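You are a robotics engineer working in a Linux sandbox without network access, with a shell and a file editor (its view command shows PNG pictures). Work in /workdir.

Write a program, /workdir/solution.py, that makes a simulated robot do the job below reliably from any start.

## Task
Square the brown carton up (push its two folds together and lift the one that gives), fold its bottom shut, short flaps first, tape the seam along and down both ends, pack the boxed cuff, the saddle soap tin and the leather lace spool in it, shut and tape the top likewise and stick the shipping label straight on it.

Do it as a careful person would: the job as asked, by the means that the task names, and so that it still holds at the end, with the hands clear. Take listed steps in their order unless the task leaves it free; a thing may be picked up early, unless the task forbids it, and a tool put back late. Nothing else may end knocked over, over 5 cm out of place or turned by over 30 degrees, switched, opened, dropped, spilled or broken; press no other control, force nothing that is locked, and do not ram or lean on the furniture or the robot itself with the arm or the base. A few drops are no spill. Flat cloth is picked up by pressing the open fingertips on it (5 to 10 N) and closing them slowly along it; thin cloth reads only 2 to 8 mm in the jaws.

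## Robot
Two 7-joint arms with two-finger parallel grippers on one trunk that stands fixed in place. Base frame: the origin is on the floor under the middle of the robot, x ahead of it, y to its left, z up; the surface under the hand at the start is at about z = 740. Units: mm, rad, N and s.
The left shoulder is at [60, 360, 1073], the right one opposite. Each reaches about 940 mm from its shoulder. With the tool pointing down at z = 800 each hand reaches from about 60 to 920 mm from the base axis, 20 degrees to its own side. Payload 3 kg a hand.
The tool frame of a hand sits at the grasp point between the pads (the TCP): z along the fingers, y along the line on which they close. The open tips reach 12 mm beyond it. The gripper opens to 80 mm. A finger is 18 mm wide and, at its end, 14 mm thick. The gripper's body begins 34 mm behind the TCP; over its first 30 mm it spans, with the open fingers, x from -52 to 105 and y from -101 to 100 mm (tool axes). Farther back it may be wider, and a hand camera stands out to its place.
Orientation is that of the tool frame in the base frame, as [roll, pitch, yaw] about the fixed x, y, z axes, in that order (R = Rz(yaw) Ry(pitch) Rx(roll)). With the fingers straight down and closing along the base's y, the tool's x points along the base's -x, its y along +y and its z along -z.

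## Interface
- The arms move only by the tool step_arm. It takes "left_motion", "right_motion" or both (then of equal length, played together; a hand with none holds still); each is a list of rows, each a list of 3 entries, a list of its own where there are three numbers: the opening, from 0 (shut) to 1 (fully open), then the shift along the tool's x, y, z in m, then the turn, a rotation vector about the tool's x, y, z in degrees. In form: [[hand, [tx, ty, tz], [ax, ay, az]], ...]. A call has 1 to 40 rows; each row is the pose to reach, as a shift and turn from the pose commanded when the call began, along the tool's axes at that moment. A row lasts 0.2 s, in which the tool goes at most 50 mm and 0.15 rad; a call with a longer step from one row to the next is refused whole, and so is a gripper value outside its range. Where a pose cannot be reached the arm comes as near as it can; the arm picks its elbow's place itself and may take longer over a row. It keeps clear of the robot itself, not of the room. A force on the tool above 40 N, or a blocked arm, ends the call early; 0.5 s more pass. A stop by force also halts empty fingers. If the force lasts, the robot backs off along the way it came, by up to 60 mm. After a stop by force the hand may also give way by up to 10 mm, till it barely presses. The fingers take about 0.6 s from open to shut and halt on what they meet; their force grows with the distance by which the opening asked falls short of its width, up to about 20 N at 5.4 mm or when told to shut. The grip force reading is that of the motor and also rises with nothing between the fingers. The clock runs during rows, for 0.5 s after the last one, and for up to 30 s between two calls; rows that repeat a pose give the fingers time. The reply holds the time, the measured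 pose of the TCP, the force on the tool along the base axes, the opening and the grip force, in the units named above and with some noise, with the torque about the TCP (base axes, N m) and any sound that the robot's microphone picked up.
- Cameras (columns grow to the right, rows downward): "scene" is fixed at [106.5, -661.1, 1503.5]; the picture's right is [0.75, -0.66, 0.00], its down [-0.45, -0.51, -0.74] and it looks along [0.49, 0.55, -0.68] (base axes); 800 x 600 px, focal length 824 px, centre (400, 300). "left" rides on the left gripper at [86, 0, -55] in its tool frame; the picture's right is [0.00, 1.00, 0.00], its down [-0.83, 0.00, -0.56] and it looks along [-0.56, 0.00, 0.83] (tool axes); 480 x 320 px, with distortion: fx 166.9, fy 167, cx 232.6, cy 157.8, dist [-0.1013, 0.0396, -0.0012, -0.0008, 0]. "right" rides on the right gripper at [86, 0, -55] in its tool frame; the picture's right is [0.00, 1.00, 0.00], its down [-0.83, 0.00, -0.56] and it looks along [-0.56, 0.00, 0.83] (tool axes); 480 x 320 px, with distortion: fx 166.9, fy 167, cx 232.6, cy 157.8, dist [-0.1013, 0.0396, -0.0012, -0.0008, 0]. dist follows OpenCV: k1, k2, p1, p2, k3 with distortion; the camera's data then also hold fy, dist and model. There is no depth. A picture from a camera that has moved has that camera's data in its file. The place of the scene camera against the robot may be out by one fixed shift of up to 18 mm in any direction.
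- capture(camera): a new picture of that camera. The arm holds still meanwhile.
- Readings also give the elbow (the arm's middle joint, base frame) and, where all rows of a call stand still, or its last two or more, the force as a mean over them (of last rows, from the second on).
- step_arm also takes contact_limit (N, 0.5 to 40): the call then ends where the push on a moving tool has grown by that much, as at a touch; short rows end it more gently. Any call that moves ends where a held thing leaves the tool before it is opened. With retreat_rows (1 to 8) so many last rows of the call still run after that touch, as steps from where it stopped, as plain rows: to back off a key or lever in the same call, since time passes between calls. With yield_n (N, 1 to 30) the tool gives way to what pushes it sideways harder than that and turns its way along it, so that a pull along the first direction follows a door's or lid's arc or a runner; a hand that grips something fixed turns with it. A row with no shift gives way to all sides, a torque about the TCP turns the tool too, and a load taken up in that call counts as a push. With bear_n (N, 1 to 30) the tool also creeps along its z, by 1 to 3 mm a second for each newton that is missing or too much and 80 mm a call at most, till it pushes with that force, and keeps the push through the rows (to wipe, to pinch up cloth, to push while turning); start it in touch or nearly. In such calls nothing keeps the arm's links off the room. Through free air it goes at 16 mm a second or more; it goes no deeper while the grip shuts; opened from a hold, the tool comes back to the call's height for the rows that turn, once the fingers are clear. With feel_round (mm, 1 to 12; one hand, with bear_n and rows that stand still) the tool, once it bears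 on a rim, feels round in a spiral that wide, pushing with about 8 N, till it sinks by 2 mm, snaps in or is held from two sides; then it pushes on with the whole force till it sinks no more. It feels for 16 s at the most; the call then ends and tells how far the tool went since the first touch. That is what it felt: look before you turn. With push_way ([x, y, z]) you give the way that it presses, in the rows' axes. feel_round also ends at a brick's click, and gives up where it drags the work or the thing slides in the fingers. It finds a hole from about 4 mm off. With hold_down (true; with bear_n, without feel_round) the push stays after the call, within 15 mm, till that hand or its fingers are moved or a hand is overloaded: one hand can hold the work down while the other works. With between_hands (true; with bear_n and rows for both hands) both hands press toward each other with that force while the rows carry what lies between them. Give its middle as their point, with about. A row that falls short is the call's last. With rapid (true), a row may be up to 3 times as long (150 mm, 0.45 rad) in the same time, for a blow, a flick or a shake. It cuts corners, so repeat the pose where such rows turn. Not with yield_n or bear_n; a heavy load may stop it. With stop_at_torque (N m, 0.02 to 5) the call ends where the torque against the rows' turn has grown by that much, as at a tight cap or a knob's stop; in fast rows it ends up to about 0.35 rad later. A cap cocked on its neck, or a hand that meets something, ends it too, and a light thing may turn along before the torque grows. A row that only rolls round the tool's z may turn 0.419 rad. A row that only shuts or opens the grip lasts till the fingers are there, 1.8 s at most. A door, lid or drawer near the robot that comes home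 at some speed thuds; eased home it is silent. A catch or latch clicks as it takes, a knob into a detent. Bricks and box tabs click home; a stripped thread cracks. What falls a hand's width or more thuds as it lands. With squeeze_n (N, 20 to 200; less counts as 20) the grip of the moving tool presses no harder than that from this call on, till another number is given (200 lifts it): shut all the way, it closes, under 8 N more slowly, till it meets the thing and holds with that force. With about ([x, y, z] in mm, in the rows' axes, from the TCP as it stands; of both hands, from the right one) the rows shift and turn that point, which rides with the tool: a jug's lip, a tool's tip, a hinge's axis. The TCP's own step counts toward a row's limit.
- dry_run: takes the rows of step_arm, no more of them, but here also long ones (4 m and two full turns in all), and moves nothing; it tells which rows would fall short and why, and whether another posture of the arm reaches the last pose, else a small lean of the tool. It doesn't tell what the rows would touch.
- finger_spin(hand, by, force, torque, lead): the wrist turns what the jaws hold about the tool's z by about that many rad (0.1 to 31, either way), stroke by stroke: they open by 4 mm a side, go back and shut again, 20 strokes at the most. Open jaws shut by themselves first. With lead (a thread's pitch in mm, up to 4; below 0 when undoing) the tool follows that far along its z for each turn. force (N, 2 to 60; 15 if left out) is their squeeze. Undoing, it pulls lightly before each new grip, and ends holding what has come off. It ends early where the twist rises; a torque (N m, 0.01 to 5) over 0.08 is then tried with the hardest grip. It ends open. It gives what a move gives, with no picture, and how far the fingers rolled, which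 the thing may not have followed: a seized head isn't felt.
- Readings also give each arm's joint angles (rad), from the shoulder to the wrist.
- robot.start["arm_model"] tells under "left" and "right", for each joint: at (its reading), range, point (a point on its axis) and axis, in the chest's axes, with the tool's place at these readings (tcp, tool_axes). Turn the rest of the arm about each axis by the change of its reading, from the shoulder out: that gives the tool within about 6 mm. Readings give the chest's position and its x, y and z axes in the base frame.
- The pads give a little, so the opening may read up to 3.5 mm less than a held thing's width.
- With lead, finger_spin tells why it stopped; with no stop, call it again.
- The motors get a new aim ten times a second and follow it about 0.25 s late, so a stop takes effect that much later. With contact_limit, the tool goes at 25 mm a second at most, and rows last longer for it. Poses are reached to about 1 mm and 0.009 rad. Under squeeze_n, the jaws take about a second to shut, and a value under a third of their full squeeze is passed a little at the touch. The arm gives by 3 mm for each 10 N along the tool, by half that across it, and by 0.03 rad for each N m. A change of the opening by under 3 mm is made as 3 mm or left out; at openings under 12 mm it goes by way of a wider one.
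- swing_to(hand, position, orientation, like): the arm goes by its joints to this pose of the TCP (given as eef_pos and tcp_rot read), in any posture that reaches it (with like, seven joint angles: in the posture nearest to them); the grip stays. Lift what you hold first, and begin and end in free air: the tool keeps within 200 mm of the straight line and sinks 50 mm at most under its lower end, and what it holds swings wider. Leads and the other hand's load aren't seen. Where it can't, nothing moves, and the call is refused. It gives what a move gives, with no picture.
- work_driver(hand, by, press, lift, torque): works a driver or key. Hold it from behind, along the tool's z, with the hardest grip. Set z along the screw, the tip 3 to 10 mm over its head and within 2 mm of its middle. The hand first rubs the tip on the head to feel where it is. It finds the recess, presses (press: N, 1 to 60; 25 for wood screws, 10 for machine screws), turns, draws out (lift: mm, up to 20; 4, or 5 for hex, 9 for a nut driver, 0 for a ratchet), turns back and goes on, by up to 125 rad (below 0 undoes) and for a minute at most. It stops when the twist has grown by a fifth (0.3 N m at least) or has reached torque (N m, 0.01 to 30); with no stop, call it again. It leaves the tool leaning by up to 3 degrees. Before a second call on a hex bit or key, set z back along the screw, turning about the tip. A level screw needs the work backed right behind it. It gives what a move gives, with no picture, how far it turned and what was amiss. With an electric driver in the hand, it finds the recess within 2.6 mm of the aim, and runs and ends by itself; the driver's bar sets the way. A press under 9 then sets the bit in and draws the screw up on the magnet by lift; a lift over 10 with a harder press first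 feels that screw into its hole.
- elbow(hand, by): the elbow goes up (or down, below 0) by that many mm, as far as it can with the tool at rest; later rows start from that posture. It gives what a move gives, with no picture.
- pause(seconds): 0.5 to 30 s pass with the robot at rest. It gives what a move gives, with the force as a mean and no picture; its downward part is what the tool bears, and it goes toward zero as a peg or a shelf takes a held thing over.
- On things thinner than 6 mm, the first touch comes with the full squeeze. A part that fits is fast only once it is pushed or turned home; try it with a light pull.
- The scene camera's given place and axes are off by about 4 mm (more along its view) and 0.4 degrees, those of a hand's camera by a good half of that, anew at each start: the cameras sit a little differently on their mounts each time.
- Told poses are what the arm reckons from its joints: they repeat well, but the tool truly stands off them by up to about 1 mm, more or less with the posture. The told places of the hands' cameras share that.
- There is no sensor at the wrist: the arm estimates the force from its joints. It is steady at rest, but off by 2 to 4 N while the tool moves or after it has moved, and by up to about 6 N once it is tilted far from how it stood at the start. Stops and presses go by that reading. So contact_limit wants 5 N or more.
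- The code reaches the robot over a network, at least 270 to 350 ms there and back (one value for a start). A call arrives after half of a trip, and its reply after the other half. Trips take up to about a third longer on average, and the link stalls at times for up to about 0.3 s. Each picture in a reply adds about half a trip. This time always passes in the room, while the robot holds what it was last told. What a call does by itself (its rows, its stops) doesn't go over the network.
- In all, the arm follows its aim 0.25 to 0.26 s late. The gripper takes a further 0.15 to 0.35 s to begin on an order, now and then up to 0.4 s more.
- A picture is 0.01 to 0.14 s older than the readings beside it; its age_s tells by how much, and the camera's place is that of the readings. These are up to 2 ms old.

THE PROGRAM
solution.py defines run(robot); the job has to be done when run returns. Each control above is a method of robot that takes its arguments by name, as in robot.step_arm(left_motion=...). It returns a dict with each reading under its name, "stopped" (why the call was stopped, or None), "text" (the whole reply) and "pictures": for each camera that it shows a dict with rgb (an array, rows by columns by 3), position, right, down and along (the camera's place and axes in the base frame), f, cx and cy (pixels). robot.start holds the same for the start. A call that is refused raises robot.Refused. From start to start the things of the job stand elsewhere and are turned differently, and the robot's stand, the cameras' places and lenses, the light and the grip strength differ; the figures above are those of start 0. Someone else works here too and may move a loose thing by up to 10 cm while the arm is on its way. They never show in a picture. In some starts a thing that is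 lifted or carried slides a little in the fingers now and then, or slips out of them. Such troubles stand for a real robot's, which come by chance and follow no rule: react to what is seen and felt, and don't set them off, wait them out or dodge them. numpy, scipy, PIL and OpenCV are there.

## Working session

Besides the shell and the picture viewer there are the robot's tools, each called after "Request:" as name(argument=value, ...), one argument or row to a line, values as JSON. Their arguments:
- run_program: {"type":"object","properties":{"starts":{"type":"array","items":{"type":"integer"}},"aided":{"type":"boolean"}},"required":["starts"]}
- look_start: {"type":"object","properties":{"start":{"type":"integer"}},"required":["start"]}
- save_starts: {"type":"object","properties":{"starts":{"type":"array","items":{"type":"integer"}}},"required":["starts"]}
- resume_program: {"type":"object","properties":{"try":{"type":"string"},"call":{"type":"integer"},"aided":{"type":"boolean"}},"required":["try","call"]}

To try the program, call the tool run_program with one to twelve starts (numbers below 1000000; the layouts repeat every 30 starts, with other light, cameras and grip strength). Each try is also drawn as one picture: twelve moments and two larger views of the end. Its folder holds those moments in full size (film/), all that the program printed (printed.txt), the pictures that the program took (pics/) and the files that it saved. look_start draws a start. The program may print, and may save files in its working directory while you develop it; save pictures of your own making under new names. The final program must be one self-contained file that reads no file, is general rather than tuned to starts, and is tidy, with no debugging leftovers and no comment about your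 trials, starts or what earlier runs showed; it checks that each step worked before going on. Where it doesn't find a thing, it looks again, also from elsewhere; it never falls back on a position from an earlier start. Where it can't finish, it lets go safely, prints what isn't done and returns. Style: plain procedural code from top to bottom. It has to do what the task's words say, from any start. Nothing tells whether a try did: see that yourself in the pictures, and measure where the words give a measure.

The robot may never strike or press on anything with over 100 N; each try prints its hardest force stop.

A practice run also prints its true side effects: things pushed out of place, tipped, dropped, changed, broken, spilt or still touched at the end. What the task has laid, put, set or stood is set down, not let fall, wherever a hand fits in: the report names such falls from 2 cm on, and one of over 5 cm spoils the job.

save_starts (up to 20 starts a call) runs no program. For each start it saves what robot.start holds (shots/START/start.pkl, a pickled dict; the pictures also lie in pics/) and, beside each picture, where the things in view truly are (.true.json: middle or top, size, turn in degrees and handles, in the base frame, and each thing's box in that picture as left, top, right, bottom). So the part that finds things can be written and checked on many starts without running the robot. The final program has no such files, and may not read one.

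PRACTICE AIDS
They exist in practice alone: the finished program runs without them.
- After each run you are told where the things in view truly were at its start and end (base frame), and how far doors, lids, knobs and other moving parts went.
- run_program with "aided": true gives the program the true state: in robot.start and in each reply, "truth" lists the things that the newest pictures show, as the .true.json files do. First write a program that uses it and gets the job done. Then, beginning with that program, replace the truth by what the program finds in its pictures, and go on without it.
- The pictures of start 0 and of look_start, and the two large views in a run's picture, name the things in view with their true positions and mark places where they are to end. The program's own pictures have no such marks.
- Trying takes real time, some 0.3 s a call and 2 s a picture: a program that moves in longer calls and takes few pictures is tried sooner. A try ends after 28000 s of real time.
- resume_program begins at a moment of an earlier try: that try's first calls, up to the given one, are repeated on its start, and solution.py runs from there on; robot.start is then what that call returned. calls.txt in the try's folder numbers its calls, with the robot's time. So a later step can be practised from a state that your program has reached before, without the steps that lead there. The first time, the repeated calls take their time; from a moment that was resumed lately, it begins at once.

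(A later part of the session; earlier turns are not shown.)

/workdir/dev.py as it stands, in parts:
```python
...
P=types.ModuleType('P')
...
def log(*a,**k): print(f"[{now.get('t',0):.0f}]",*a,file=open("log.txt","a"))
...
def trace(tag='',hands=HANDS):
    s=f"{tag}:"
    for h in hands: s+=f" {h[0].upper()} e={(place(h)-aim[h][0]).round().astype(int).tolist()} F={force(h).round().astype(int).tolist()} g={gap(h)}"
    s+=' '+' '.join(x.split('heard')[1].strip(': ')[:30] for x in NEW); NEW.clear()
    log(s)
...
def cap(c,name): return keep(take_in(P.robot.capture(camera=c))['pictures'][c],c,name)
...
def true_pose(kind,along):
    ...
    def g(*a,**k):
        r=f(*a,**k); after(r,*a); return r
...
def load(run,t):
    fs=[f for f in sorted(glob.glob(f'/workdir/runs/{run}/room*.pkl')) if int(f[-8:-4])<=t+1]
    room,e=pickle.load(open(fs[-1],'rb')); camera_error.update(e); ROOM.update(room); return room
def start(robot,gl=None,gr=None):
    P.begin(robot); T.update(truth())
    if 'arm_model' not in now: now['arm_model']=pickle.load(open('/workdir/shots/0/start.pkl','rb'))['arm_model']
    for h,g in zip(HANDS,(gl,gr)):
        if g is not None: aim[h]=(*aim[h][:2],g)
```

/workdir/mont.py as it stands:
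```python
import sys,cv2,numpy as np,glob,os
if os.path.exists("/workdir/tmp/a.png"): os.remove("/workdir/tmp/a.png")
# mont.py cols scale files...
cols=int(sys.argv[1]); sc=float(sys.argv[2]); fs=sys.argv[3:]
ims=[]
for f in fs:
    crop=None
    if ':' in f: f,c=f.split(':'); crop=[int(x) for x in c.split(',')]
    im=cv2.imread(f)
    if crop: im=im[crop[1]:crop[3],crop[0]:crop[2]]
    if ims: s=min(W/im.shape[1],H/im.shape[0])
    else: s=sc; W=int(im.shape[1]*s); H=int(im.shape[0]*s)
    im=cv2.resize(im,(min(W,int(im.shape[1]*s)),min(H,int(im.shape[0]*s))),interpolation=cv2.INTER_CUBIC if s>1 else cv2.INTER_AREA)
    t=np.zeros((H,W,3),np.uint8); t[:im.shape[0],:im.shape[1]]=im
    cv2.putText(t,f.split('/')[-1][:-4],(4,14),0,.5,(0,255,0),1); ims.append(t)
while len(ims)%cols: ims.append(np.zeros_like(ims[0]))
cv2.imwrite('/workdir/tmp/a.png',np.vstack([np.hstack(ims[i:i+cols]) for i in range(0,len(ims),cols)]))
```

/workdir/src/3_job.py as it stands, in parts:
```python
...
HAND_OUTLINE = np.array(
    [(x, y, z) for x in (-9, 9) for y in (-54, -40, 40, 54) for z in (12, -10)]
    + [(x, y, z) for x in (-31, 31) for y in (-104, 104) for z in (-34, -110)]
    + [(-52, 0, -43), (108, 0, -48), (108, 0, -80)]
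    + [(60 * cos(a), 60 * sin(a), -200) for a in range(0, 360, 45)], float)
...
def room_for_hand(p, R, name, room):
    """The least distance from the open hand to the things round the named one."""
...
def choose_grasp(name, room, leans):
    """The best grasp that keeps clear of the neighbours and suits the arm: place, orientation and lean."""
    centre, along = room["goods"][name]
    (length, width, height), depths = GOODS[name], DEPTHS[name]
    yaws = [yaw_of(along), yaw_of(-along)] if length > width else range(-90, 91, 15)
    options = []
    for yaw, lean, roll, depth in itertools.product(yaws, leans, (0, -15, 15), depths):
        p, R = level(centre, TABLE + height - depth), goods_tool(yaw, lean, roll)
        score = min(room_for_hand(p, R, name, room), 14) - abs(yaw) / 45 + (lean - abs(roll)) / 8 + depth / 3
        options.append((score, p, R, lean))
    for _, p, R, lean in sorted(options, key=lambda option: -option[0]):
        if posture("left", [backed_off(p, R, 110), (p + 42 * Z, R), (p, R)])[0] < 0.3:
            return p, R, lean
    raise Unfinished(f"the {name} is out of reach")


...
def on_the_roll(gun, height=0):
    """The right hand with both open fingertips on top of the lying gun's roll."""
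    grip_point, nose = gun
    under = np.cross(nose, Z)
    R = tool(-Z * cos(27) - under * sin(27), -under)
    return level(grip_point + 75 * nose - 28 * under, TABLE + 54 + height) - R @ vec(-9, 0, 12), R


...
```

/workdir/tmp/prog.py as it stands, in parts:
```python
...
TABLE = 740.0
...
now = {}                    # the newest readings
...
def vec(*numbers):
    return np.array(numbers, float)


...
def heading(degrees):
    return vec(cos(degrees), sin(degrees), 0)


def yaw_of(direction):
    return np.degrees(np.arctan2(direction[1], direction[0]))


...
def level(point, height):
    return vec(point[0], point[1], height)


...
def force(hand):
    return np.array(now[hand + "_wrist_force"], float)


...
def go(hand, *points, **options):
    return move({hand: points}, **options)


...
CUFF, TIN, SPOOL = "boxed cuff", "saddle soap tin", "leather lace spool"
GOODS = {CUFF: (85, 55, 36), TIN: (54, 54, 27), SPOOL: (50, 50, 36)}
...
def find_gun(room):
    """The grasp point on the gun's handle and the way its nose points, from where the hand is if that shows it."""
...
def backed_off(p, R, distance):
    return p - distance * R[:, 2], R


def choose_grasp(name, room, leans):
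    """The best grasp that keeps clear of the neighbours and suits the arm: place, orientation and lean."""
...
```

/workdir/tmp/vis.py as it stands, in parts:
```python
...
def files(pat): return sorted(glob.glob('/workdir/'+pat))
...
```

```bash
cd /workdir; sed -n 1098p runs/087_start203/prog.py; sed -n '/^\[13[5-9]/p;/^\[14/p' runs/087_start203/log.txt | cut -c1-140; echo; grep -h "far wall\|up:\|on top\|seam:\|edge:\|near wall\|cut:" runs/087_start20[0-7]/log.txt | sed 's/L e=.*R e=/ /; s/g=[0-9.]*//; s/^\[[0-9]*\] //; s/, /,/g' | awk '{printf "%s | ", $0} /cut/{print ""}' | sed 's/\[[-0-9,]*\] F=//g'; echo; sed -n '/^\[8[5-9]/p;/^\[9[0-9][0-9]\]/p' runs/087_start201/log.txt | cut -c1-140;  sed -n '/^\[6[2-9][0-9]\]/p;/^\[7[0-9][0-9]\]/p' runs/087_start206/log.txt | cut -c1-140; awk '$2>84 && $2<95' runs/087_start204/calls.txt
```

```text
            go("right", on_the_roll(goal, -3.5), step=12, turn=0.05, rest=1)
[1351] press: L e=[0, 0, 0] F=[-1, -1, 1] g=80.0 R e=[1, 0, 5] F=[-3, -3, 10] g=32.3 
[1361] box 0 [0.7]
[1361] see box [487. 194.] -1.3 err [-0.8  0.3] 0.0 bbf=90 btf=90 bw=92 fbf=90 ftf=90 lbf=91 ltf=90 lw=88 rtf=94 rw=88
[1361] label on box [-2. -2.] 0.5 0.75
[1367] see gun [ 430. -327.] 90.0 err [-1.7  1.5] 0.0 
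[1372] roll force 13.6
[1373] !! ['slide_gun:1098', 'run:1441'] stopped in row 3 (right hand): the force on the tool passed its limit at 40 N (the reading []
[1384] see gun [ 426. -326.] 89.9 err [-1.6  2.3] -0.1 
[1390] see gun [ 426. -325.] 90.4 err [-2.   2.5] 0.4 
[1395] roll force 19.8
[1401] see gun [ 372. -328.] 88.9 err [-1.7  1.2] -0.1 
[1406] roll force 14.5
[1419] see gun [ 377. -327.] 88.7 err [-0.3  1.6] -0.3 
[1425] roll force 17.5
[1432] see gun [ 362. -326.] 89.8 err [-2.4  1.6] 0.8 

far wall:  [6,0,-4]  rip | up:  [6,-1,-5]  rip,rip | on top:  [8,0,8]  rip,rip | seam:  [3,0,5]  rip rip rip,rip,rip,rip | edge:  [-9,0,-1]  rip,rip,rip,rip | near wall:  [-7,0,-1]  rip | cut:  [2,0,-4]  snap | 
far wall:  [7,1,-4]  rip | up:  [6,0,-6]  rip,rip | on top:  [2,0,2]  rip,rip | seam:  [1,1,3]  rip,rip rip,rip,rip | edge:  [-10,0,0]  rip,rip,rip,rip | near wall:  [-7,1,-1]  rip | cut:  [2,0,-4]  snap | 
far wall:  [8,0,-2]  rip | up:  [5,0,-5]  rip,rip | on top:  [5,0,4]  rip,rip | seam:  [2,0,4]  rip,rip rip,rip,rip | edge:  [-9,1,-1]  rip,rip,rip,rip | near wall:  [-8,0,1]  rip | cut:  [2,1,-3]  snap | 
cramped left ['pick_up:723','set_aside:753'] [ 0.1 -0.5  0.   2.9  0.   0.8  0.8] wall 400 | cramped left ['pick_up:724','set_aside:753'] [ 0.1 -0.2  0.   2.9  0.   0.4  0.8] wall 415 | cramped left ['still_there:584','pick_up:725'] [ 0.1 -0.2  0.   2.9  0.   0.4  0.8] wall 415 | cramped left ['pick_up:730','set_aside:753'] [ 0.1  0.   0.   2.9 -0.   0.2  0.8] wall 425 | cramped left ['grip:230','pick_up:731'] [ 0.2  0.3 -0.   2.9 -0.   0.   0.8] wall 436 | cramped left ['pick_up:732','set_aside:753'] [ 0.1  0.1  0.   2.9 -0.   0.2  0.8] wall 427 | far wall:  [5,0,-2]  rip | up:  [4,0,-3]  rip | on top:  [3,-2,6]  rip,rip | seam:  [0,-2,5]  rip,rip rip,rip,rip |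 edge:  [-6,0,-1]  rip,rip,rip,rip | near wall:  [-3,-1,1]  rip | cut:  [0,-1,-2]  snap | 
far wall:  [5,-1,-1]  rip | up:  [4,-2,-3]   | on top:  [5,-2,6]  snap,rip,rip | seam:  [3,-2,4]  rip,rip rip,rip,rip,rip | edge:  [-5,-1,0]  rip,rip,rip | near wall:  [-5,-1,2]  rip | cut:  [1,-1,-1]  snap | 
cramped left ['pick_up:724','set_aside:753'] [-0.5 -0.2  0.   2.9  0.2  0.8 -0.4] wall 356 | cramped left ['still_there:584','pick_up:725'] [-0.5 -0.2  0.   2.9  0.2  0.8 -0.4] wall 356 | cramped left ['rise:250','pick_up:723'] [-0.5 -0.6  0.   2.8  0.2  1.2 -0.3] wall 407 | cramped left ['pick_up:724','set_aside:753'] [-0.2 -0.2 -0.   2.9 -0.1  0.9 -0.7] wall 357 | cramped left ['still_there:584','pick_up:725'] [-0.2 -0.2 -0.   2.9 -0.1  0.9 -0.7] wall 357 | cramped left ['pick_up:730','set_aside:753'] [-0.2  0.  -0.   2.9 -0.1  0.7 -0.7] wall 348 | cramped left ['pick_up:738','set_aside:753'] [-0.2 -0.1 -0.   2.8 -0.1  0.9 -0.7] wall 356 | cramped left ['pick_up:724','set_aside:753'] [-0.2 -0.1 -0.   2.8 -0.1  0.9 -0.7] wall 356 | cramped left ['still_there:584','pick_up:725'] [-0.2 -0.1 -0.   2.8 -0.1  0.9 -0.7] wall 356 | cramped left ['pick_up:730','set_aside:753'] [-0.2  0.  -0.   2.9 -0.1  0.7 -0.7] wall 348 | cramped left ['pick_up:738','set_aside:753'] [-0.2 -0.1 -0.   2.8 -0.1  0.9 -0.7] wall 356 | cramped left ['pick_up:724','set_aside:753'] [-0.2 -0.1 -0.   2.8 -0.1  0.9 -0.7] wall 356 | cramped left ['still_there:584','pick_up:725'] [-0.2 -0.1 -0.   2.8 -0.1  0.9 -0.7] wall 356 | cramped left ['pick_up:730','set_aside:753'] [-0.2  0.  -0.   2.9 -0.1  0.7 -0.7] wall 348 | cramped left ['pick_up:738','set_aside:753'] [-0.2 -0.1 -0.   2.9 -0.1  0.9 -0.7] wall 356 | cramped left ['pick_up:724','set_aside:753'] [-0.2 -0.1 -0.   2.9 -0.1  0.9 -0.7] wall 356 | cramped left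 ['still_there:584','pick_up:725'] [-0.2 -0.1 -0.   2.9 -0.1  0.9 -0.7] wall 356 | cramped left ['pick_up:730','set_aside:753'] [-0.2  0.  -0.   2.9 -0.1  0.7 -0.7] wall 348 | cramped left ['pick_up:738','set_aside:753'] [-0.2 -0.1 -0.   2.9 -0.   0.9 -0.7] wall 356 | cramped left ['pick_up:724','set_aside:753'] [-0.2 -0.1 -0.   2.9 -0.   0.9 -0.7] wall 356 | cramped left ['still_there:584','pick_up:725'] [-0.2 -0.1 -0.   2.9 -0.   0.9 -0.7] wall 356 | cramped left ['pick_up:730','set_aside:753'] [-0.2  0.  -0.   2.9 -0.1  0.7 -0.7] wall 348 | cramped left ['pick_up:738','set_aside:753'] [-0.2 -0.1 -0.   2.9 -0.1  0.9 -0.7] wall 356 | cramped left ['pick_up:732','set_aside:753'] [-0.1  0.   0.1  2.9  0.4  0.5  0.3] wall 313 | cramped left ['grip:230','pick_up:737'] [-0.1  0.   0.1  2.9  0.4  0.5  0.3] wall 313 | cramped left ['pick_up:724','set_aside:753'] [ 0.2 -0.2  0.   2.9  0.2  0.9  0.8] wall 322 | cramped left ['still_there:584','pick_up:725'] [ 0.2 -0.2  0.   2.9  0.2  0.9  0.8] wall 322 | cramped left ['pick_up:730','set_aside:753'] [ 0.2 -0.   0.1  2.9  0.2  0.7  0.8] wall 332 | cramped left ['pick_up:738','set_aside:753'] [ 0.2 -0.2  0.   2.9  0.2  0.9  0.8] wall 322 | cramped left ['pick_up:724','set_aside:753'] [ 0.2 -0.2  0.   2.9  0.2  0.9  0.8] wall 322 | cramped left ['still_there:584','pick_up:725'] [ 0.2 -0.2  0.   2.9  0.2  0.9  0.8] wall 322 | cramped left ['pick_up:730','set_aside:753'] [ 0.2 -0.   0.1  2.9  0.2  0.7  0.8] wall 332 | cramped left ['pick_up:738','set_aside:753'] [ 0.2 -0.2  0.   2.9  0.2  0.9  0.8] wall 322 | cramped left ['pick_up:724','set_aside:753'] [ 0.2 -0.2  0.   2.9  0.2  0.9  0.8] wall 322 | cramped left ['still_there:584','pick_up:725'] [ 0.2 -0.2  0.   2.9  0.2  0.9  0.8] wall 322 | cramped left ['pick_up:730','set_aside:753']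 [ 0.2 -0.   0.1  2.9  0.2  0.7  0.8] wall 333 | cramped left ['pick_up:738','set_aside:753'] [ 0.2 -0.2  0.   2.9  0.2  0.9  0.8] wall 322 | cramped left ['pick_up:724','set_aside:753'] [ 0.2 -0.2  0.   2.9  0.2  0.9  0.8] wall 322 | cramped left ['still_there:584','pick_up:725'] [ 0.2 -0.2  0.   2.9  0.2  0.9  0.8] wall 322 | cramped left ['pick_up:730','set_aside:753'] [ 0.2 -0.   0.   2.9  0.2  0.7  0.8] wall 332 | cramped left ['pick_up:738','set_aside:753'] [ 0.2 -0.2  0.   2.9  0.2  0.9  0.8] wall 321 | far wall:  [7,-2,-5]  rip | up:  [4,-3,-6]  rip,rip | on top:  [0,-5,1]  rip,rip | seam:  [-1,-2,4]  rip rip,rip,rip,rip | cramped right ['roll:1200','tape_seam:1218'] [ 0.5 -0.3  0.5  2.9  2.5  1.2 -0.6] wall 403 | edge:  [-10,-3,-2]  rip,rip,rip,rip | near wall:  [-10,-3,-3]  rip | cut:  [0,-3,-4]  snap | 
cramped right ['tape_seam:1224','shut_and_tape:1254'] [ 0.5 -0.3  0.4  2.8  2.4  1.2 -0.2] wall 394 | cramped right ['park:277','tape_seam:1225'] [ 0.5 -0.3  0.4  2.8  2.4  1.2 -0.2] wall 394 | far wall:  [5,-3,-7]  rip | up:  [4,-4,-6]  rip | on top:  [1,-4,0]  rip,rip | seam:  [0,-4,-1]  rip,rip rip,rip,rip | edge:  [-9,-4,-2]  rip,rip,rip,rip | near wall:  [-10,-4,-3]  rip | cut:  [2,-3,-5]  snap | 
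far wall:  [8,-2,-1]  rip | up:  [7,-2,-2]  rip,rip | on top:  [2,-1,5]  rip,rip | seam:  [2,-1,5]  rip rip,rip,rip,rip | cramped right ['roll:1200','tape_seam:1218'] [ 0.5 -0.3  0.5  2.9  2.6  1.2 -0.6] wall 451 | edge:  [-9,0,1]  rip,rip,rip,rip | near wall:  [-6,-2,-2]  rip | cut:  [2,-2,-2]  snap | 
cramped right ['tape_seam:1224','shut_and_tape:1254'] [ 0.6 -0.3  0.5  2.9  2.5  1.2 -0.2] wall 440 | cramped right ['park:277','tape_seam:1225'] [ 0.6 -0.3  0.5  2.9  2.5  1.2 -0.2] wall 440 | far wall:  [8,0,-2]  rip | up:  [7,-1,-3]  rip,rip | on top:  [2,0,2]  rip,rip | seam:  [2,-1,5]  rip,rip rip,rip,rip,rip | cramped right ['roll:1200','tape_seam:1218'] [ 0.5  0.   0.5  2.8  2.5  1.3 -0.8] wall 500 | edge:  [-8,-2,2]  rip,rip,rip | near wall:  [-7,-1,1]  rip | cut:  [3,0,-2]  snap | 

[86] calibrate right [ 6.358e+02 -3.074e+02  2.100e+00 -3.000e-01] [0.1]
[864] box 0 [0.91, 0.6]
[864] see box [490. 114.] -1.2 err [0.1 1.1] -0.1 btf=-39 bw=92 fbf=90 ftf=-37 lbf=90 ltf=0 lw=88 rtf=0 rw=88
[870] see boxed cuff [400. 599.] -0.1 err [0.1 1.4] -0.1 
[885] !! ['set_down_inside:1272', 'pack:1296'] stopped in row 24 (left hand): the held thing left the tool; the commanded pose is now the []
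[892] box 0 [0.88]
[892] see box [490. 114.] -1.3 err [0.3 1.2] -0.3 btf=-39 bw=92 fbf=90 ftf=-37 lbf=90 ltf=0 lw=88 rtf=0 rw=88
[892] inside boxed cuff [399. 169. 740.] 0.0
[911] rim [525. 598. 740.] 0.13
[918] rim [642. 599. 740.] 0.03
[924] see boxed cuff [490. 297.] 22.6 err [-0.   0.5] -0.4 
[932] see boxed cuff [490. 297.] 22.3 err [0.3 0.4] -0.7 
[942] see boxed cuff [490. 298.] 22.6 err [0.  0.6] -0.4 
[950] see boxed cuff [490. 297.] 22.6 err [-0.1  0. ] -0.4 
[975] in: L e=[0, -1, 2] F=[0, -1, 4] g=55.0 R e=[0, 0, 0] F=[1, 1, 1] g=64.0 thud
[976] down 7.7: L e=[0, 0, 0] F=[0, 0, 3] g=55.0 R e=[0, 0, 0] F=[1, 1, 2] g=64.0 
[990] box 0 [0.83]
[990] see box [491. 113.] -1.4 err [ 0.5 -0.4] -0.0 btf=-36 bw=92 fbf=90 ftf=-37 lbf=90 ltf=-1 lw=88 rtf=0 rw=88
[990] inside boxed cuff [490. 102. 740.] 0.81
[996] see saddle soap tin [522. 599.] 0.0 err [0.3 1.5] 
[620] box 0 [0.81, 0.61]
[620] see box [489.  73.] 1.2 err [1.4 0.2] 0.2 bbf=90 bw=92 fbf=90 ftf=0 lbf=93 lw=88 rbf=92 rw=88
[629] see gun [ 428. -422.] 99.9 err [-1.2 -0.2] -0.1 
[634] roll force 10.4
[640] see gun [ 456. -422.] 90.0 err [-0.6  0.2] -0.0 
[643] box 1 [0.87, 0.87]
[643] see box [528.  74.] 0.2 err [40.2  0.6] -0.9 ## bbf=90 bw=92 fbf=90 ftf=0 lbf=93 lw=88 rbf=92 rw=88
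[647] box 0 [0.69, 0.65]
[647] see box [532.  73.] 0.5 err [44.6  0.1] ## bbf=90 bw=92 fbf=90 ftf=0 lbf=93 lw=88 rbf=92 rtf=-0
[694] box 0 [0.71, 0.49]
[694] see box [506.  65.] -1.0 err [-0.9 -4.3] bbf=90 btf=1 bw=92 fbf=90 ftf=0 lbf=91 ltf=0 lw=88
[739] box 1 [0.77, 0.86]
[739] see box [491.  69.] -0.4 err [ 1.6 -0.3] 0.1 btf=1 bw=92 ftf=0 lbf=90 ltf=0 lw=88 rtf=1 rw=88
[779] box 0 [0.9, 0.6]
[779] see box [491.  68.] -0.1 err [ 1.7 -0.3] 0.2 btf=-38 bw=92 ftf=-38 lbf=90 ltf=0 lw=88 rtf=1 rw=88
[784] see boxed cuff [521. 552.] -0.2 err [0.9 1.5] -0.2 
53 84.5 s swing_to
54 86.2 s step_arm
55 86.5 s capture
56 88.4 s step_arm
57 91.3 s step_arm
58 92.8 s step_arm
59 94.5 s step_arm
60 94.8 s capture
```

```bash
cd /workdir; awk '$2>1359 && $2<1376' runs/087_start203/calls.txt | tr '\n' ';'; cat > solution.py <<'E'
import sys; sys.path.insert(0,'/workdir')
import dev; from dev import *
def run(robot):
    start(robot,1,1); room=load('087_start204',76)
    room['goods'][TIN]=(vec(273,408,740),X)
    p,R,lean=P.choose_grasp(TIN,room,(20,0,-20)); log(p,R.round(2),lean,room['goods'])
    go('left',backed_off(p,R,110),rest=2); trace('110',['left'])
    go('left',backed_off(p,R,55)); trace('55',['left'])
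    for d in range(45,-1,-9):
        go('left',backed_off(p,R,d),rest=2); trace(f"{d} {now['left_joint angles']} {now['left_torque']}",['left'])
    cap('left','down'); cap('scene','down')
    go('left',backed_off(p,R,55)); log(go('left',p,step=12,contact_limit=10),now['text'])
E
```

```text
587 1359.4 s swing_to;588 1360.6 s step_arm;589 1361.0 s capture;590 1363.8 s swing_to;591 1365.8 s step_arm;592 1367.1 s step_arm;593 1367.4 s capture;594 1369.5 s step_arm;595 1372.0 s step_arm;596 1373.3 s step_arm;597 1375.0 s step_arm;
```

Request:
resume_program(
  try="087_start204",
  call=55,
  aided=true,
)

```text
start 204: the program ran to its end; ended at 105 s after 12 calls; force stops 0; side effects: none; picture: runs/088_start204/film.png
truly, at the start (base frame, mm): brown carton middle [379.0, 151.0, 742.0], turned -94.0 degrees; boxed cuff middle [379.0, 401.0, 758.0], turned 140.0 degrees; brown carton inside top [334.0, 154.0, 818.0], turned -94.0 degrees; saddle soap tin middle [271.0, 411.0, 753.0], turned 38.0 degrees; leather lace spool middle [602.0, 151.0, 758.0], turned 126.0 degrees; shipping label middle [510.0, -365.0, 815.0], turned -90.0 degrees; carton leaflet middle [769.0, -15.0, 873.0], turned -90.0 degrees; brown carton back top flap middle [458.0, -4.0, 751.0], turned to 0.0 degrees (shut 90.0, open 0.0); card bundle middle [740.0, 425.0, 761.0], turned -90.0 degrees; brown carton front top flap middle [468.0, 145.0, 742.0], turned to 0.0 degrees (shut 90.0, open 0.0); brown carton left top flap middle [466.0, 176.0, 748.0], turned to 0.0 degrees (shut 90.0, open 0.0); brown carton back wall middle [369.0, 2.0, 751.0], turned to 178.0 degrees (shut 90.0, open 0.0); brown carton left wall middle [381.0, 181.0, 748.0], turned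 to 2.0 degrees (shut 90.0, open 0.0)
truly, at the end (base frame, mm): boxed cuff middle [379.0, 401.0, 758.0], turned 140.0 degrees; brown carton inside top [334.0, 154.0, 818.0], turned -94.0 degrees; saddle soap tin middle [271.0, 411.0, 753.0], turned 38.0 degrees; leather lace spool middle [602.0, 151.0, 758.0], turned 126.0 degrees; shipping label middle [510.0, -365.0, 815.0], turned -90.0 degrees; label feeder middle [536.0, -365.0, 777.0], turned -90.0 degrees; brown carton left bottom flap middle [296.0, 187.0, 748.0], turned to 0.0 degrees (shut 90.0, open 0.0); red tape gun middle [340.0, -381.0, 769.0], turned 90.0 degrees; brown carton left wall middle [381.0, 181.0, 748.0], turned to 2.0 degrees (shut 90.0, open 0.0); brown carton front bottom flap middle [290.0, 157.0, 742.0], turned to 0.0 degrees (shut 90.0, open 0.0); brown carton left top flap middle [466.0, 176.0, 748.0], turned to 0.0 degrees (shut 90.0, open 0.0); taped parcel middle [770.0, -440.0, 800.0], turned -87.0 degrees; brown carton front top flap middle [468.0, 145.0, 742.0], turned to 0.0 degrees (shut 90.0, open 0.0); brown carton right top flap middle [452.0, -34.0, 744.0], turned to -0.0 degrees (shut 90.0, open 0.0); brown carton back top flap middle [458.0, -4.0, 751.0], turned to 0.0 degrees (shut 90.0, open 0.0); brown carton back wall middle [369.0, 2.0, 751.0], turned to 178.0 degrees (shut 90.0, open 0.0)
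truly, parts that move: brown carton back top flap turns from 90 (shut) to 0 (open) degrees: 0 at the start, 0 to 0 on the way, 0 at the end; brown carton front top flap turns from 90 (shut) to 0 (open) degrees: 0 at the start, 0 to 0 on the way, 0 at the end; brown carton left top flap turns from 90 (shut) to 0 (open) degrees: 0 at the start, 0 to 0 on the way, 0 at the end; brown carton back wall turns from 90 (shut) to 0 (open) degrees: 178 at the start, 178 to 178 on the way, 178 at the end; brown carton left wall turns from 90 (shut) to 0 (open) degrees: 2 at the start, 2 to 2 on the way, 2 at the end; brown carton left bottom flap turns from 90 (shut) to 0 (open) degrees: 0 at the start, 0 to 0 on the way, 0 at the end; brown carton front bottom flap turns from 90 (shut) to 0 (open) degrees: 0 at the start, 0 to 0 on the way, 0 at the end; brown carton back bottom flap turns from 90 (shut) to 0 (open) degrees: 0 at the start, 0 to 0 on the way, 0 at the end
```

```bash
cd /workdir; cut -c1-260 runs/088_start204/log.txt | grep -v cramped | head -30; python mont.py 2 1.3 runs/088_start204/v0*.png
```

```text
[88] [273. 408. 757.] [[-0.77  0.48 -0.42]
 [ 0.55  0.84 -0.04]
 [ 0.33 -0.26 -0.91]] 20 {'boxed cuff': (array([375.09450914, 400.59437829, 740.        ]), array([-0.76818919,  0.6402229 ,  0.        ])), 'saddle soap tin': (array([273., 408., 740.]), array([1., 0., 0.])), 'leather lace spool': (array([601.76622009, 146.72
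[90] 110: L e=[0, 0, 0] F=[0, 0, -1] g=80.0 
[91] 55: L e=[0, 0, 0] F=[0, 4, -2] g=80.0 
[92] 45 [-0.157, 0.037, -0.038, 2.925, -0.07, 0.609, -0.7] [-0.24, 0.07, 0.34]: L e=[0, 0, 0] F=[1, 2, 0] g=80.0 
[94] 36 [-0.159, 0.068, -0.04, 2.93, -0.072, 0.574, -0.698] [-0.16, 0.2, 0.24]: L e=[0, 0, 0] F=[1, 1, -2] g=80.0 
[95] 27 [-0.159, 0.098, -0.042, 2.937, -0.077, 0.538, -0.696] [-0.27, 0.12, 0.22]: L e=[0, 0, 0] F=[1, 2, -1] g=80.0 
[97] 18 [-0.159, 0.131, -0.044, 2.941, -0.08, 0.501, -0.693] [-0.11, 0.12, 0.23]: L e=[0, 0, 0] F=[1, 1, 0] g=80.0 
[98] 9 [-0.154, 0.157, -0.051, 2.944, -0.098, 0.466, -0.674] [0.0, -0.25, 0.18]: L e=[2, 1, 2] F=[0, 1, 6] g=79.6 
[100] 0 [-0.129, 0.159, -0.073, 2.96, -0.14, 0.422, -0.627] [0.76, -0.67, 0.13]: L e=[5, 0, 8] F=[2, 2, 27] g=79.2 
[105] False t: 104.6
left_eef_pos: [277.5, 408.4, 767.8]
left_tcp_rot: [-2.868, -0.339, 2.527]
left_wrist_force: [-0.3, 1.3, -0.2]
left_torque: [-0.14, -0.02, 0.15]
left_finger_gap: 80.0
left_finger_force: 0.1
left_joint angles: [-0.159, 0.155, -0.045, 2.943, -0.091, 0.475, -0.682]
left_elbow: [188.0, 384.0, 1373.1]
right_eef_pos: [519.4, -305.6, 925.2]
right_tcp_rot: [-3.14, -0.333, -1.745]
right_wrist_force: [-0.8, -1.6, -0.5]
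right_torque: [0.26, 0.02, -0.01]
right_finger_gap: 80.0
right_finger_force: 0.1
right_joint angles: [0.199, 0.045, 0.003, 2.414, -0.417, 0.852, -0.89]
right_elbow: [155.0, -341.0, 1385.0]
left joints allow a turn about the tool's z of: [3.142, -3.491]
chest position: [-0.2, -0.1, 1073.2]
```

View /workdir/tmp/a.png

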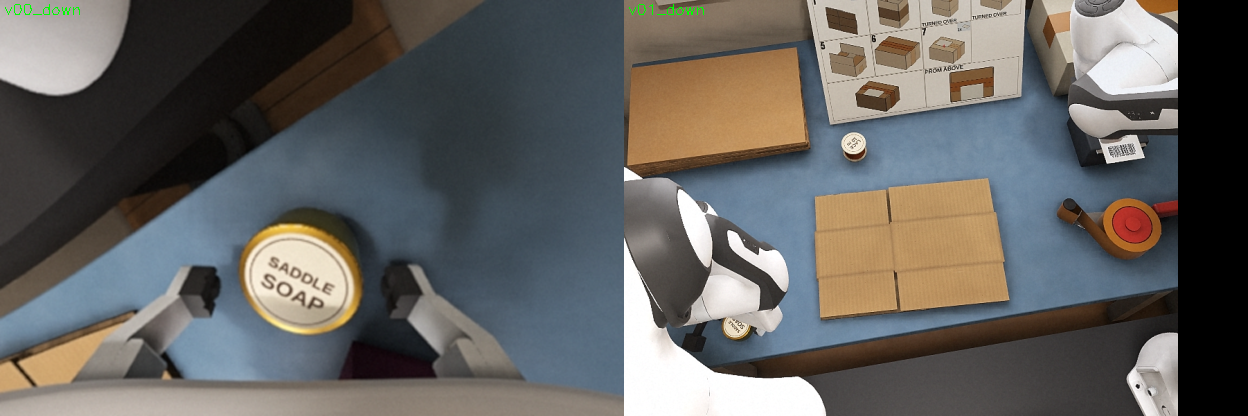

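```bash
cd /workdir; python - <<'E'
s=open('src/3_job.py').read()
def rep(a,b):
    global s
    assert s.count(a)==1,(s.count(a),a)
    s=s.replace(a,b)
rep('''        options.append((score, p, R, lean))
''','''        if (p + HAND_OUTLINE @ R.T)[:, 2].min() > TABLE + 1:
            options.append((score, p, R, lean))
''')
open('src/3_job.py','w').write(s)
E
cat > tmp/t2.py <<'E'
from vis import *
import random
rng=np.random.default_rng(0)
def room_of(n):
    T={}
    for f in files(f'shots/{n}/pics/*.true.json'):
        t=json.load(open(f)); t=t if isinstance(t,list) else t['things']
        T.update({k['name']:k for k in t})
    now['truth']=list(T.values())
    return T
TAB_={}
for n in range(30):
    T=room_of(n)
    for m in (n+120,n+90):
        if 100<=m<140: T={**room_of(m),**T}
    now['truth']=list(T.values())
    if 'card bundle' in T: b=T['card bundle']['centre']; front,mid=b[0]-520,b[1]-425
    else: front,mid={20:(270,50),23:(270,50),26:(320,0)}.get(n,(220,0))
    c,y=true_pose('flat',None)
    room={'front':front,'middle':mid,'left':mid+615,'box':None,'flat':(c,heading(y)),'goods':{k:(level(T[k]['centre'],TABLE),heading(T[k]['yaw']) if k==CUFF else X) for k in GOODS}}
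    L=T.get('carton leaflet'); room['leaflet']=(vec(L['centre'][0]-100,L['centre'][1],TABLE),heading(L['yaw']+90)) if L else (vec(front+430,mid,TABLE),X)
    TAB_[n]=room
pickle.dump(TAB_,open('rooms.pkl','wb'))
import copy
for n,room in TAB_.items():
    room=copy.deepcopy(room); out=[]
    near=sorted(GOODS,key=lambda k:room['goods'][k][0][0])
    for k in sorted(GOODS,key=lambda k:-room['goods'][k][0][1]):
        try:
            p,R,lean=choose_grasp(k,room,(20,0,-20)); out.append(f"{k[-4:]} x{p[0]:.0f} l{lean} r{np.degrees(np.arcsin(R[2,1])):.0f} d{TABLE+GOODS[k][2]-p[2]:.0f} c{room_for_hand(p,R,k,room):.0f}")
        except Exception as e: out.append(str(e))
        room['goods'][k]=(vec(room['front']+85+120*near.index(k),room['left']-62,TABLE),X)
    print(n,' | '.join(out))
E
cd tmp; python t2.py; cd ..; cat > solution.py <<'E'
import sys; sys.path.insert(0,'/workdir')
import dev; from dev import *
def run(robot):
    start(robot,1,0.8); room=load('087_start203',1361); dev.VERB[:]=['right']
    gun=P.find_gun(room); goal=room['gun home']; log(gun,goal,on_the_roll(gun)[0],on_the_roll(goal)[0])
    go("right", on_the_roll(gun, 12), rest=2); go("right", on_the_roll(gun, -3.5), step=3, rest=2); trace('on',['right'])
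    a,b=on_the_roll(gun,-3.5),on_the_roll(goal,-3.5)
    for s in np.linspace(0,1,8)[1:]:
        if not go('right',(a[0]+s*(b[0]-a[0]),b[1]),rest=1): break
        trace(f'{s:.2f}',['right'])
    cap('right','x'); cap('scene','x')
E
```

```text
0  tin x625 l20 r0 d10 c17 | pool x577 l20 r0 d17 c53 | cuff x450 l20 r0 d10 c48
1 pool x496 l20 r0 d17 c51 | cuff x368 l20 r0 d10 c56 |  tin x610 l20 r0 d10 c49
2  tin x420 l20 r0 d10 c17 | pool x418 l20 r0 d17 c51 | cuff x301 l20 r0 d10 c65
3 cuff x368 l20 r0 d10 c20 |  tin x376 l20 r0 d10 c36 | pool x565 l20 r0 d17 c37
4  tin x496 l20 r0 d10 c17 | pool x520 l20 r0 d17 c54 | cuff x320 l20 r0 d10 c41
5  tin x579 l20 r0 d10 c24 | cuff x395 l20 r0 d10 c29 | pool x552 l20 r0 d17 c38
6  tin x503 l20 r0 d10 c24 | pool x398 l20 r0 d17 c40 | cuff x530 l20 r0 d10 c44
7 pool x318 l20 r0 d17 c26 | cuff x310 l20 r0 d10 c63 |  tin x585 l20 r0 d10 c35
8 cuff x341 l20 r0 d10 c54 | pool x461 l20 r0 d17 c37 |  tin x650 l20 r0 d10 c42
9 cuff x351 l20 r0 d3 c18 | pool x384 l20 r0 d17 c23 |  tin x606 l0 r0 d3 c4
10 pool x530 l20 r0 d17 c78 |  tin x514 l20 r0 d10 c48 | cuff x355 l20 r0 d10 c75
11 pool x463 l20 r0 d17 c23 |  tin x403 l20 r0 d10 c31 | cuff x485 l20 r0 d10 c21
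12 pool x321 l20 r0 d17 c44 |  tin x469 l20 r0 d10 c14 | cuff x598 l20 r0 d10 c13
13 pool x495 l20 r0 d17 c68 | cuff x369 l20 r0 d10 c20 |  tin x438 l20 r0 d10 c35
14 cuff x520 l20 r0 d10 c61 |  tin x346 l20 r0 d10 c35 | pool x551 l20 r0 d17 c40
15 cuff x496 l20 r0 d10 c34 |  tin x386 l20 r0 d10 c46 | pool x618 l20 r0 d17 c33
16 pool x425 l20 r0 d17 c21 |  tin x292 l20 r0 d10 c56 | cuff x511 l20 r0 d10 c77
17 pool x534 l20 r0 d17 c66 | cuff x402 l20 r0 d10 c61 |  tin x581 l20 r0 d10 c16
18  tin x502 l20 r0 d10 c36 | pool x575 l20 r0 d17 c19 | cuff x311 l20 r0 d3 c16
19 pool x379 l20 r0 d17 c41 | cuff x283 l20 r0 d10 c16 |  tin x267 l20 r0 d10 c38
20 cuff x341 l20 r0 d10 c27 |  tin x400 l20 r0 d10 c24 | pool x571 l20 r0 d17 c16
21  tin x500 l20 r0 d10 c35 | pool x600 l20 r0 d17 c31 | cuff x391 l20 r0 d10 c44
22  tin x407 l20 r0 d10 c22 | cuff x451 l20 r0 d10 c45 | pool x608 l20 r0 d17 c32
23  tin x502 l20 r0 d10 c51 | cuff x390 l20 r0 d10 c28 | pool x630 l20 r0 d17 c50
24 the saddle soap tin is out of reach | cuff x379 l20 r0 d10 c59 | pool x602 l20 r0 d17 c37
25 cuff x346 l20 r0 d10 c31 | pool x426 l20 r0 d17 c28 |  tin x521 l20 r0 d10 c22
26 cuff x588 l20 r0 d10 c53 | pool x465 l20 r0 d17 c36 |  tin x660 l20 r0 d10 c29
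27 cuff x412 l20 r0 d10 c87 | pool x342 l20 r0 d17 c20 |  tin x568 l20 r0 d10 c37
28 cuff x475 l20 r0 d10 c94 | pool x358 l20 r0 d17 c37 |  tin x659 l20 r0 d10 c30
29 pool x505 l20 r0 d17 c67 | cuff x348 l20 r0 d10 c56 |  tin x421 l20 r0 d10 c19
```

Request:
resume_program(
  try="087_start203",
  call=593,
  aided=true,
)

```text
start 203: the program ran to its end; ended at 1382 s after 12 calls; force stops 0; side effects: order gun is still touched; picture: runs/089_start203/film.png
truly, at the start (base frame, mm): brown carton middle [442.0, 137.0, 742.0], turned -85.0 degrees; boxed cuff middle [390.0, 311.0, 758.0], turned 36.0 degrees; brown carton inside top [397.0, 134.0, 818.0], turned -85.0 degrees; saddle soap tin middle [502.0, 407.0, 753.0], turned -148.0 degrees; leather lace spool middle [630.0, 117.0, 758.0], turned -30.0 degrees; shipping label middle [572.0, -224.0, 815.0], turned -108.0 degrees; brown carton back bottom flap middle [366.0, -19.0, 751.0], turned to 0.0 degrees (shut 90.0, open 0.0); brown carton back wall middle [454.0, -12.0, 751.0], turned to 178.0 degrees (shut 90.0, open 0.0); brown carton back top flap middle [543.0, -5.0, 751.0], turned to 0.0 degrees (shut 90.0, open 0.0); red tape gun middle [340.0, -286.0, 769.0], turned 91.0 degrees; brown carton front bottom flap middle [353.0, 130.0, 742.0], turned to 0.0 degrees (shut 90.0, open 0.0); label feeder middle [597.0, -233.0, 777.0], turned -108.0 degrees; brown carton left bottom flap middle [355.0, 160.0, 748.0], turned to 0.0 degrees (shut 90.0, open 0.0); brown carton left wall middle [439.0, 167.0, 748.0], turned to 2.0 degrees (shut 90.0, open 0.0); brown carton front top flap middle [530.0, 145.0, 742.0], turned to 0.0 degrees (shut 90.0, open 0.0); brown carton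 left top flap middle [524.0, 174.0, 748.0], turned to 0.0 degrees (shut 90.0, open 0.0)
truly, at the end (base frame, mm): brown carton middle [489.0, 117.0, 792.0], turned 179.0 degrees; boxed cuff middle [486.0, 183.0, 761.0], turned 88.0 degrees; brown carton inside top [491.0, 194.0, 748.0], turned 179.0 degrees; saddle soap tin middle [485.0, 158.0, 793.0], turned -60.0 degrees; leather lace spool middle [487.0, 209.0, 797.0], turned -123.0 degrees; shipping label middle [487.0, 159.0, 845.0], turned -91.0 degrees; red tape gun middle [369.0, -283.0, 770.0], turned 104.0 degrees; brown carton left top flap middle [556.0, 191.0, 839.0], turned to 90.5 degrees (shut 90.0, open 0.0); brown carton front top flap middle [490.0, 155.0, 843.0], turned to 90.2 degrees (shut 90.0, open 0.0); brown carton back top flap middle [486.0, 232.0, 843.0], turned to 90.2 degrees (shut 90.0, open 0.0); label feeder middle [597.0, -233.0, 777.0], turned -108.0 degrees; brown carton right top flap middle [419.0, 197.0, 837.0], turned to 93.7 degrees (shut 90.0, open 0.0); brown carton left wall middle [595.0, 191.0, 792.0], turned to 87.5 degrees (shut 90.0, open 0.0); brown carton back wall middle [486.0, 271.0, 792.0], turned to 92.5 degrees (shut 90.0, open 0.0); brown carton left bottom flap middle [556.0, 191.0, 746.0], turned to 91.0 degrees (shut 90.0, open 0.0); brown carton right wall middle [381.0, 196.0, 792.0], turned to 87.5 degrees (shut 90.0, open 0.0)
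truly, parts that move: brown carton back bottom flap turns from 90 (shut) to 0 (open) degrees: 0 at the start, -0.3 to 90.4 on the way, 90 at the end; brown carton back wall turns from 90 (shut) to 0 (open) degrees: 178 at the start, 45 to 178 on the way, 92.5 at the end; brown carton back top flap turns from 90 (shut) to 0 (open) degrees: 0 at the start, -67.1 to 90.4 on the way, 90.2 at the end; brown carton front bottom flap turns from 90 (shut) to 0 (open) degrees: 0 at the start, 0 to 90.4 on the way, 90 at the end; brown carton left bottom flap turns from 90 (shut) to 0 (open) degrees: 0 at the start, 0 to 155.1 on the way, 91 at the end; brown carton left wall turns from 90 (shut) to 0 (open) degrees: 2 at the start, 2 to 135 on the way, 87.5 at the end; brown carton front top flap turns from 90 (shut) to 0 (open) degrees: 0 at the start, -66.9 to 90.4 on the way, 90.2 at the end; brown carton left top flap turns from 90 (shut) to 0 (open) degrees: 0 at the start, 0 to 149.1 on the way, 90.5 at the end
```

```bash
cd /workdir; cut -c1-260 runs/089_start203/log.txt | grep -v cramped | head -30; python mont.py 3 1.1 runs/089_start203/v0*.png
```

```text
[1367]   q ['find_gun:613'] r [ 0.2 -0.1  0.   2.5  0.1  1.2  0.2] el[ 111 -346 1395]
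[1367] see gun [ 430. -325.] 90.1 err [-2.   2.9] 0.1 
[1367] (array([ 429.95776405, -325.12688101,  740.        ]), array([-0.0019367 ,  0.99999812,  0.        ])) (array([ 360.22320734, -326.89581798,  740.        ]), array([0.00415875, 0.99999135, 0.        ])) [ 399.24139652 -250.1862287   808.77799279] [ 329.
[1370]   q [] r [0.2 0.2 0.  2.5 0.1 0.9 0.2] el[ 198 -325 1367]
[1372]   q [] r [0.2 0.2 0.  2.5 0.2 0.8 0.1] el[ 208 -323 1362]
[1372] on: R e=[0, 0, 4] F=[-5, 0, 16] g=63.4 
[1374]   q [] r [0.2 0.2 0.  2.6 0.2 0.8 0.1] el[ 203 -323 1364]
[1374] 0.14: R e=[3, 0, 5] F=[2, 1, 10] g=63.6 
[1375]   q [] r [0.2 0.2 0.1 2.6 0.2 0.8 0.1] el[ 198 -324 1367]
[1375] 0.29: R e=[3, 1, 4] F=[4, 2, 11] g=63.6 
[1376]   q [] r [0.2 0.2 0.1 2.6 0.2 0.8 0.1] el[ 192 -325 1369]
[1376] 0.43: R e=[3, 1, 4] F=[2, 1, 13] g=63.6 
[1378]   q [] r [0.2 0.2 0.1 2.7 0.2 0.8 0.1] el[ 187 -325 1372]
[1378] 0.57: R e=[3, 1, 4] F=[6, 2, 11] g=63.8 
[1379]   q [] r [0.2 0.1 0.1 2.7 0.2 0.8 0.1] el[ 182 -325 1374]
[1379] 0.71: R e=[3, 1, 4] F=[4, 1, 11] g=63.6 
[1380]   q [] r [0.2 0.1 0.1 2.7 0.2 0.7 0.1] el[ 176 -326 1376]
[1380] 0.86: R e=[2, 0, 4] F=[2, 0, 14] g=63.6 
[1381]   q [] r [0.2 0.1 0.1 2.8 0.2 0.7 0.1] el[ 171 -326 1378]
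[1381] 1.00: R e=[3, 0, 4] F=[2, 1, 13] g=63.6 
[1381]   q [] r [0.2 0.1 0.1 2.8 0.2 0.7 0.1] el[ 171 -326 1378]
[1381]   q [] r [0.2 0.1 0.1 2.8 0.2 0.7 0.1] el[ 171 -326 1378]
```

View /workdir/tmp/a.png

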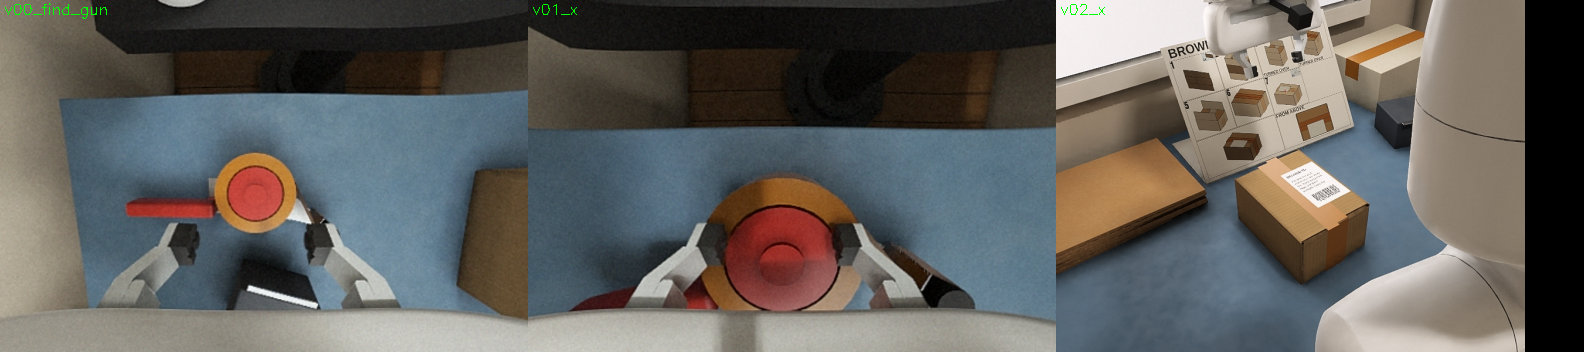

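```bash
cd /workdir; cat > solution.py <<'E'
import sys; sys.path.insert(0,'/workdir')
import dev; from dev import *
def run(robot):
    start(robot,1,0.8); room=load('087_start203',1361)
    home=room['gun home']; handy=room['gun']
    for w,op,dz,step in ((23,0.8,-3.5,12),(28,0.65,-3.5,12),(28,0.65,-3,6)):
        def on(g,h): p,R=on_the_roll(g,h); return p+w*np.cross(g[1],Z),R,op
        for goal in (home,handy):
            gun=room['gun']=P.find_gun(room)
            go("right", on(gun, 12), rest=2); f=force('right')[2]; go("right", on(gun, dz), step=3, rest=2); trace(f'w{w} on {force("right")[2]-f:.1f}',['right'])
            go('right',on(goal,dz),step=step,turn=0.05,rest=1); trace(f'to {goal[0].round()} {yaw_of(goal[1]):.0f}',['right'])
            go('right',on(goal,130),rest=1); room['gun']=goal
    P.find_gun(room)
E
```

```text
(no output)
```

Request:
resume_program(
  try="087_start203",
  call=593,
  aided=true,
)

```text
start 203: the program ran to its end; ended at 1424 s after 31 calls; force stops 0; side effects: none; picture: runs/090_start203/film.png
truly, at the start (base frame, mm): brown carton middle [442.0, 137.0, 742.0], turned -85.0 degrees; boxed cuff middle [390.0, 311.0, 758.0], turned 36.0 degrees; brown carton inside top [397.0, 134.0, 818.0], turned -85.0 degrees; saddle soap tin middle [502.0, 407.0, 753.0], turned -148.0 degrees; leather lace spool middle [630.0, 117.0, 758.0], turned -30.0 degrees; shipping label middle [572.0, -224.0, 815.0], turned -108.0 degrees; brown carton back bottom flap middle [366.0, -19.0, 751.0], turned to 0.0 degrees (shut 90.0, open 0.0); brown carton back wall middle [454.0, -12.0, 751.0], turned to 178.0 degrees (shut 90.0, open 0.0); brown carton back top flap middle [543.0, -5.0, 751.0], turned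 to 0.0 degrees (shut 90.0, open 0.0); red tape gun middle [340.0, -286.0, 769.0], turned 91.0 degrees; brown carton front bottom flap middle [353.0, 130.0, 742.0], turned to 0.0 degrees (shut 90.0, open 0.0); label feeder middle [597.0, -233.0, 777.0], turned -108.0 degrees; brown carton left bottom flap middle [355.0, 160.0, 748.0], turned to 0.0 degrees (shut 90.0, open 0.0); brown carton left wall middle [439.0, 167.0, 748.0], turned to 2.0 degrees (shut 90.0, open 0.0); brown carton front top flap middle [530.0, 145.0, 742.0], turned to 0.0 degrees (shut 90.0, open 0.0); brown carton left top flap middle [524.0, 174.0, 748.0], turned to 0.0 degrees (shut 90.0, open 0.0)
truly, at the end (base frame, mm): brown carton middle [489.0, 117.0, 792.0], turned 179.0 degrees; shipping label middle [487.0, 159.0, 845.0], turned -91.0 degrees; red tape gun middle [414.0, -290.0, 769.0], turned 89.0 degrees; brown carton left top flap middle [556.0, 191.0, 839.0], turned to 90.5 degrees (shut 90.0, open 0.0); label feeder middle [597.0, -233.0, 777.0], turned -108.0 degrees; brown carton front top flap middle [490.0, 155.0, 843.0], turned to 90.2 degrees (shut 90.0, open 0.0); brown carton back top flap middle [486.0, 232.0, 843.0], turned to 90.2 degrees (shut 90.0, open 0.0); brown carton right top flap middle [419.0, 197.0, 837.0], turned to 93.7 degrees (shut 90.0, open 0.0); brown carton left wall middle [595.0, 191.0, 792.0], turned to 87.5 degrees (shut 90.0, open 0.0); brown carton back wall middle [486.0, 271.0, 792.0], turned to 92.5 degrees (shut 90.0, open 0.0); brown carton right wall middle [381.0, 196.0, 792.0], turned to 87.5 degrees (shut 90.0, open 0.0); brown carton front bottom flap middle [490.0, 155.0, 742.0], turned to 90.0 degrees (shut 90.0, open 0.0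); carton leaflet middle [809.0, 51.0, 873.0], turned -93.0 degrees; taped parcel middle [820.0, -390.0, 800.0], turned -87.0 degrees
truly, parts that move: brown carton back bottom flap turns from 90 (shut) to 0 (open) degrees: 0 at the start, 0 to 0 on the way, 0 at the end; brown carton back wall turns from 90 (shut) to 0 (open) degrees: 178 at the start, 92.5 to 178 on the way, 92.5 at the end; brown carton back top flap turns from 90 (shut) to 0 (open) degrees: 0 at the start, 0 to 90.2 on the way, 90.2 at the end; brown carton front bottom flap turns from 90 (shut) to 0 (open) degrees: 0 at the start, 0 to 90 on the way, 90 at the end; brown carton left bottom flap turns from 90 (shut) to 0 (open) degrees: 0 at the start, 0 to 0 on the way, 0 at the end; brown carton left wall turns from 90 (shut) to 0 (open) degrees: 2 at the start, 2 to 87.5 on the way, 87.5 at the end; brown carton front top flap turns from 90 (shut) to 0 (open) degrees: 0 at the start, 0 to 90.2 on the way, 90.2 at the end; brown carton left top flap turns from 90 (shut) to 0 (open) degrees: 0 at the start, 0 to 90.5 on the way, 90.5 at the end
```

```bash
cd /workdir; cut -c1-160 runs/090_start203/log.txt | grep -v cramped | head -30
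```

```text
[1367] see gun [ 430. -326.] 89.9 err [-1.8  2.2] -0.1 
[1372] w23 on 14.5: R e=[1, 0, 4] F=[-4, 0, 16] g=63.8 
[1375] to [ 360. -327.  740.] 90: R e=[4, 1, 4] F=[4, 0, 15] g=63.6 
[1377] see gun [ 364. -326.] 89.3 err [-2.4  2.3] 0.3 
[1382] w23 on 19.6: R e=[0, 0, 4] F=[-4, 1, 21] g=63.8 
[1384] to [ 431. -328.  740.] 89: R e=[0, 0, 4] F=[-6, 4, 15] g=63.6 
[1386] see gun [ 431. -328.] 89.3 err [-2.4  3.4] 0.3 
[1390] w28 on 15.1: R e=[0, 0, 4] F=[-6, 1, 17] g=51.9 
[1393] to [ 360. -327.  740.] 90: R e=[3, 0, 4] F=[4, 1, 10] g=51.9 
[1394] see gun [ 363. -327.] 89.3 err [-1.9  2.9] 0.3 
[1400] w28 on 11.8: R e=[0, 1, 4] F=[-6, 0, 14] g=51.9 
[1402] to [ 431. -328.  740.] 89: R e=[0, 1, 4] F=[-6, 3, 14] g=51.9 
[1404] see gun [ 430. -329.] 89.4 err [-2.9  1.9] 0.4 
[1408] w28 on 9.9: R e=[0, 1, 3] F=[-4, -1, 11] g=51.7 
[1412] to [ 360. -327.  740.] 90: R e=[3, 0, 3] F=[4, 0, 11] g=51.7 
[1414] see gun [ 366. -327.] 90.0 err [-1.6  2. ] -0.0 
[1418] w28 on 11.6: R e=[0, 1, 3] F=[-2, 2, 13] g=51.9 
[1422] to [ 431. -328.  740.] 89: R e=[0, 1, 3] F=[-6, 2, 12] g=51.7 
[1423] see gun [ 429. -326.] 89.3 err [-1.8  3.7] 0.3 
```

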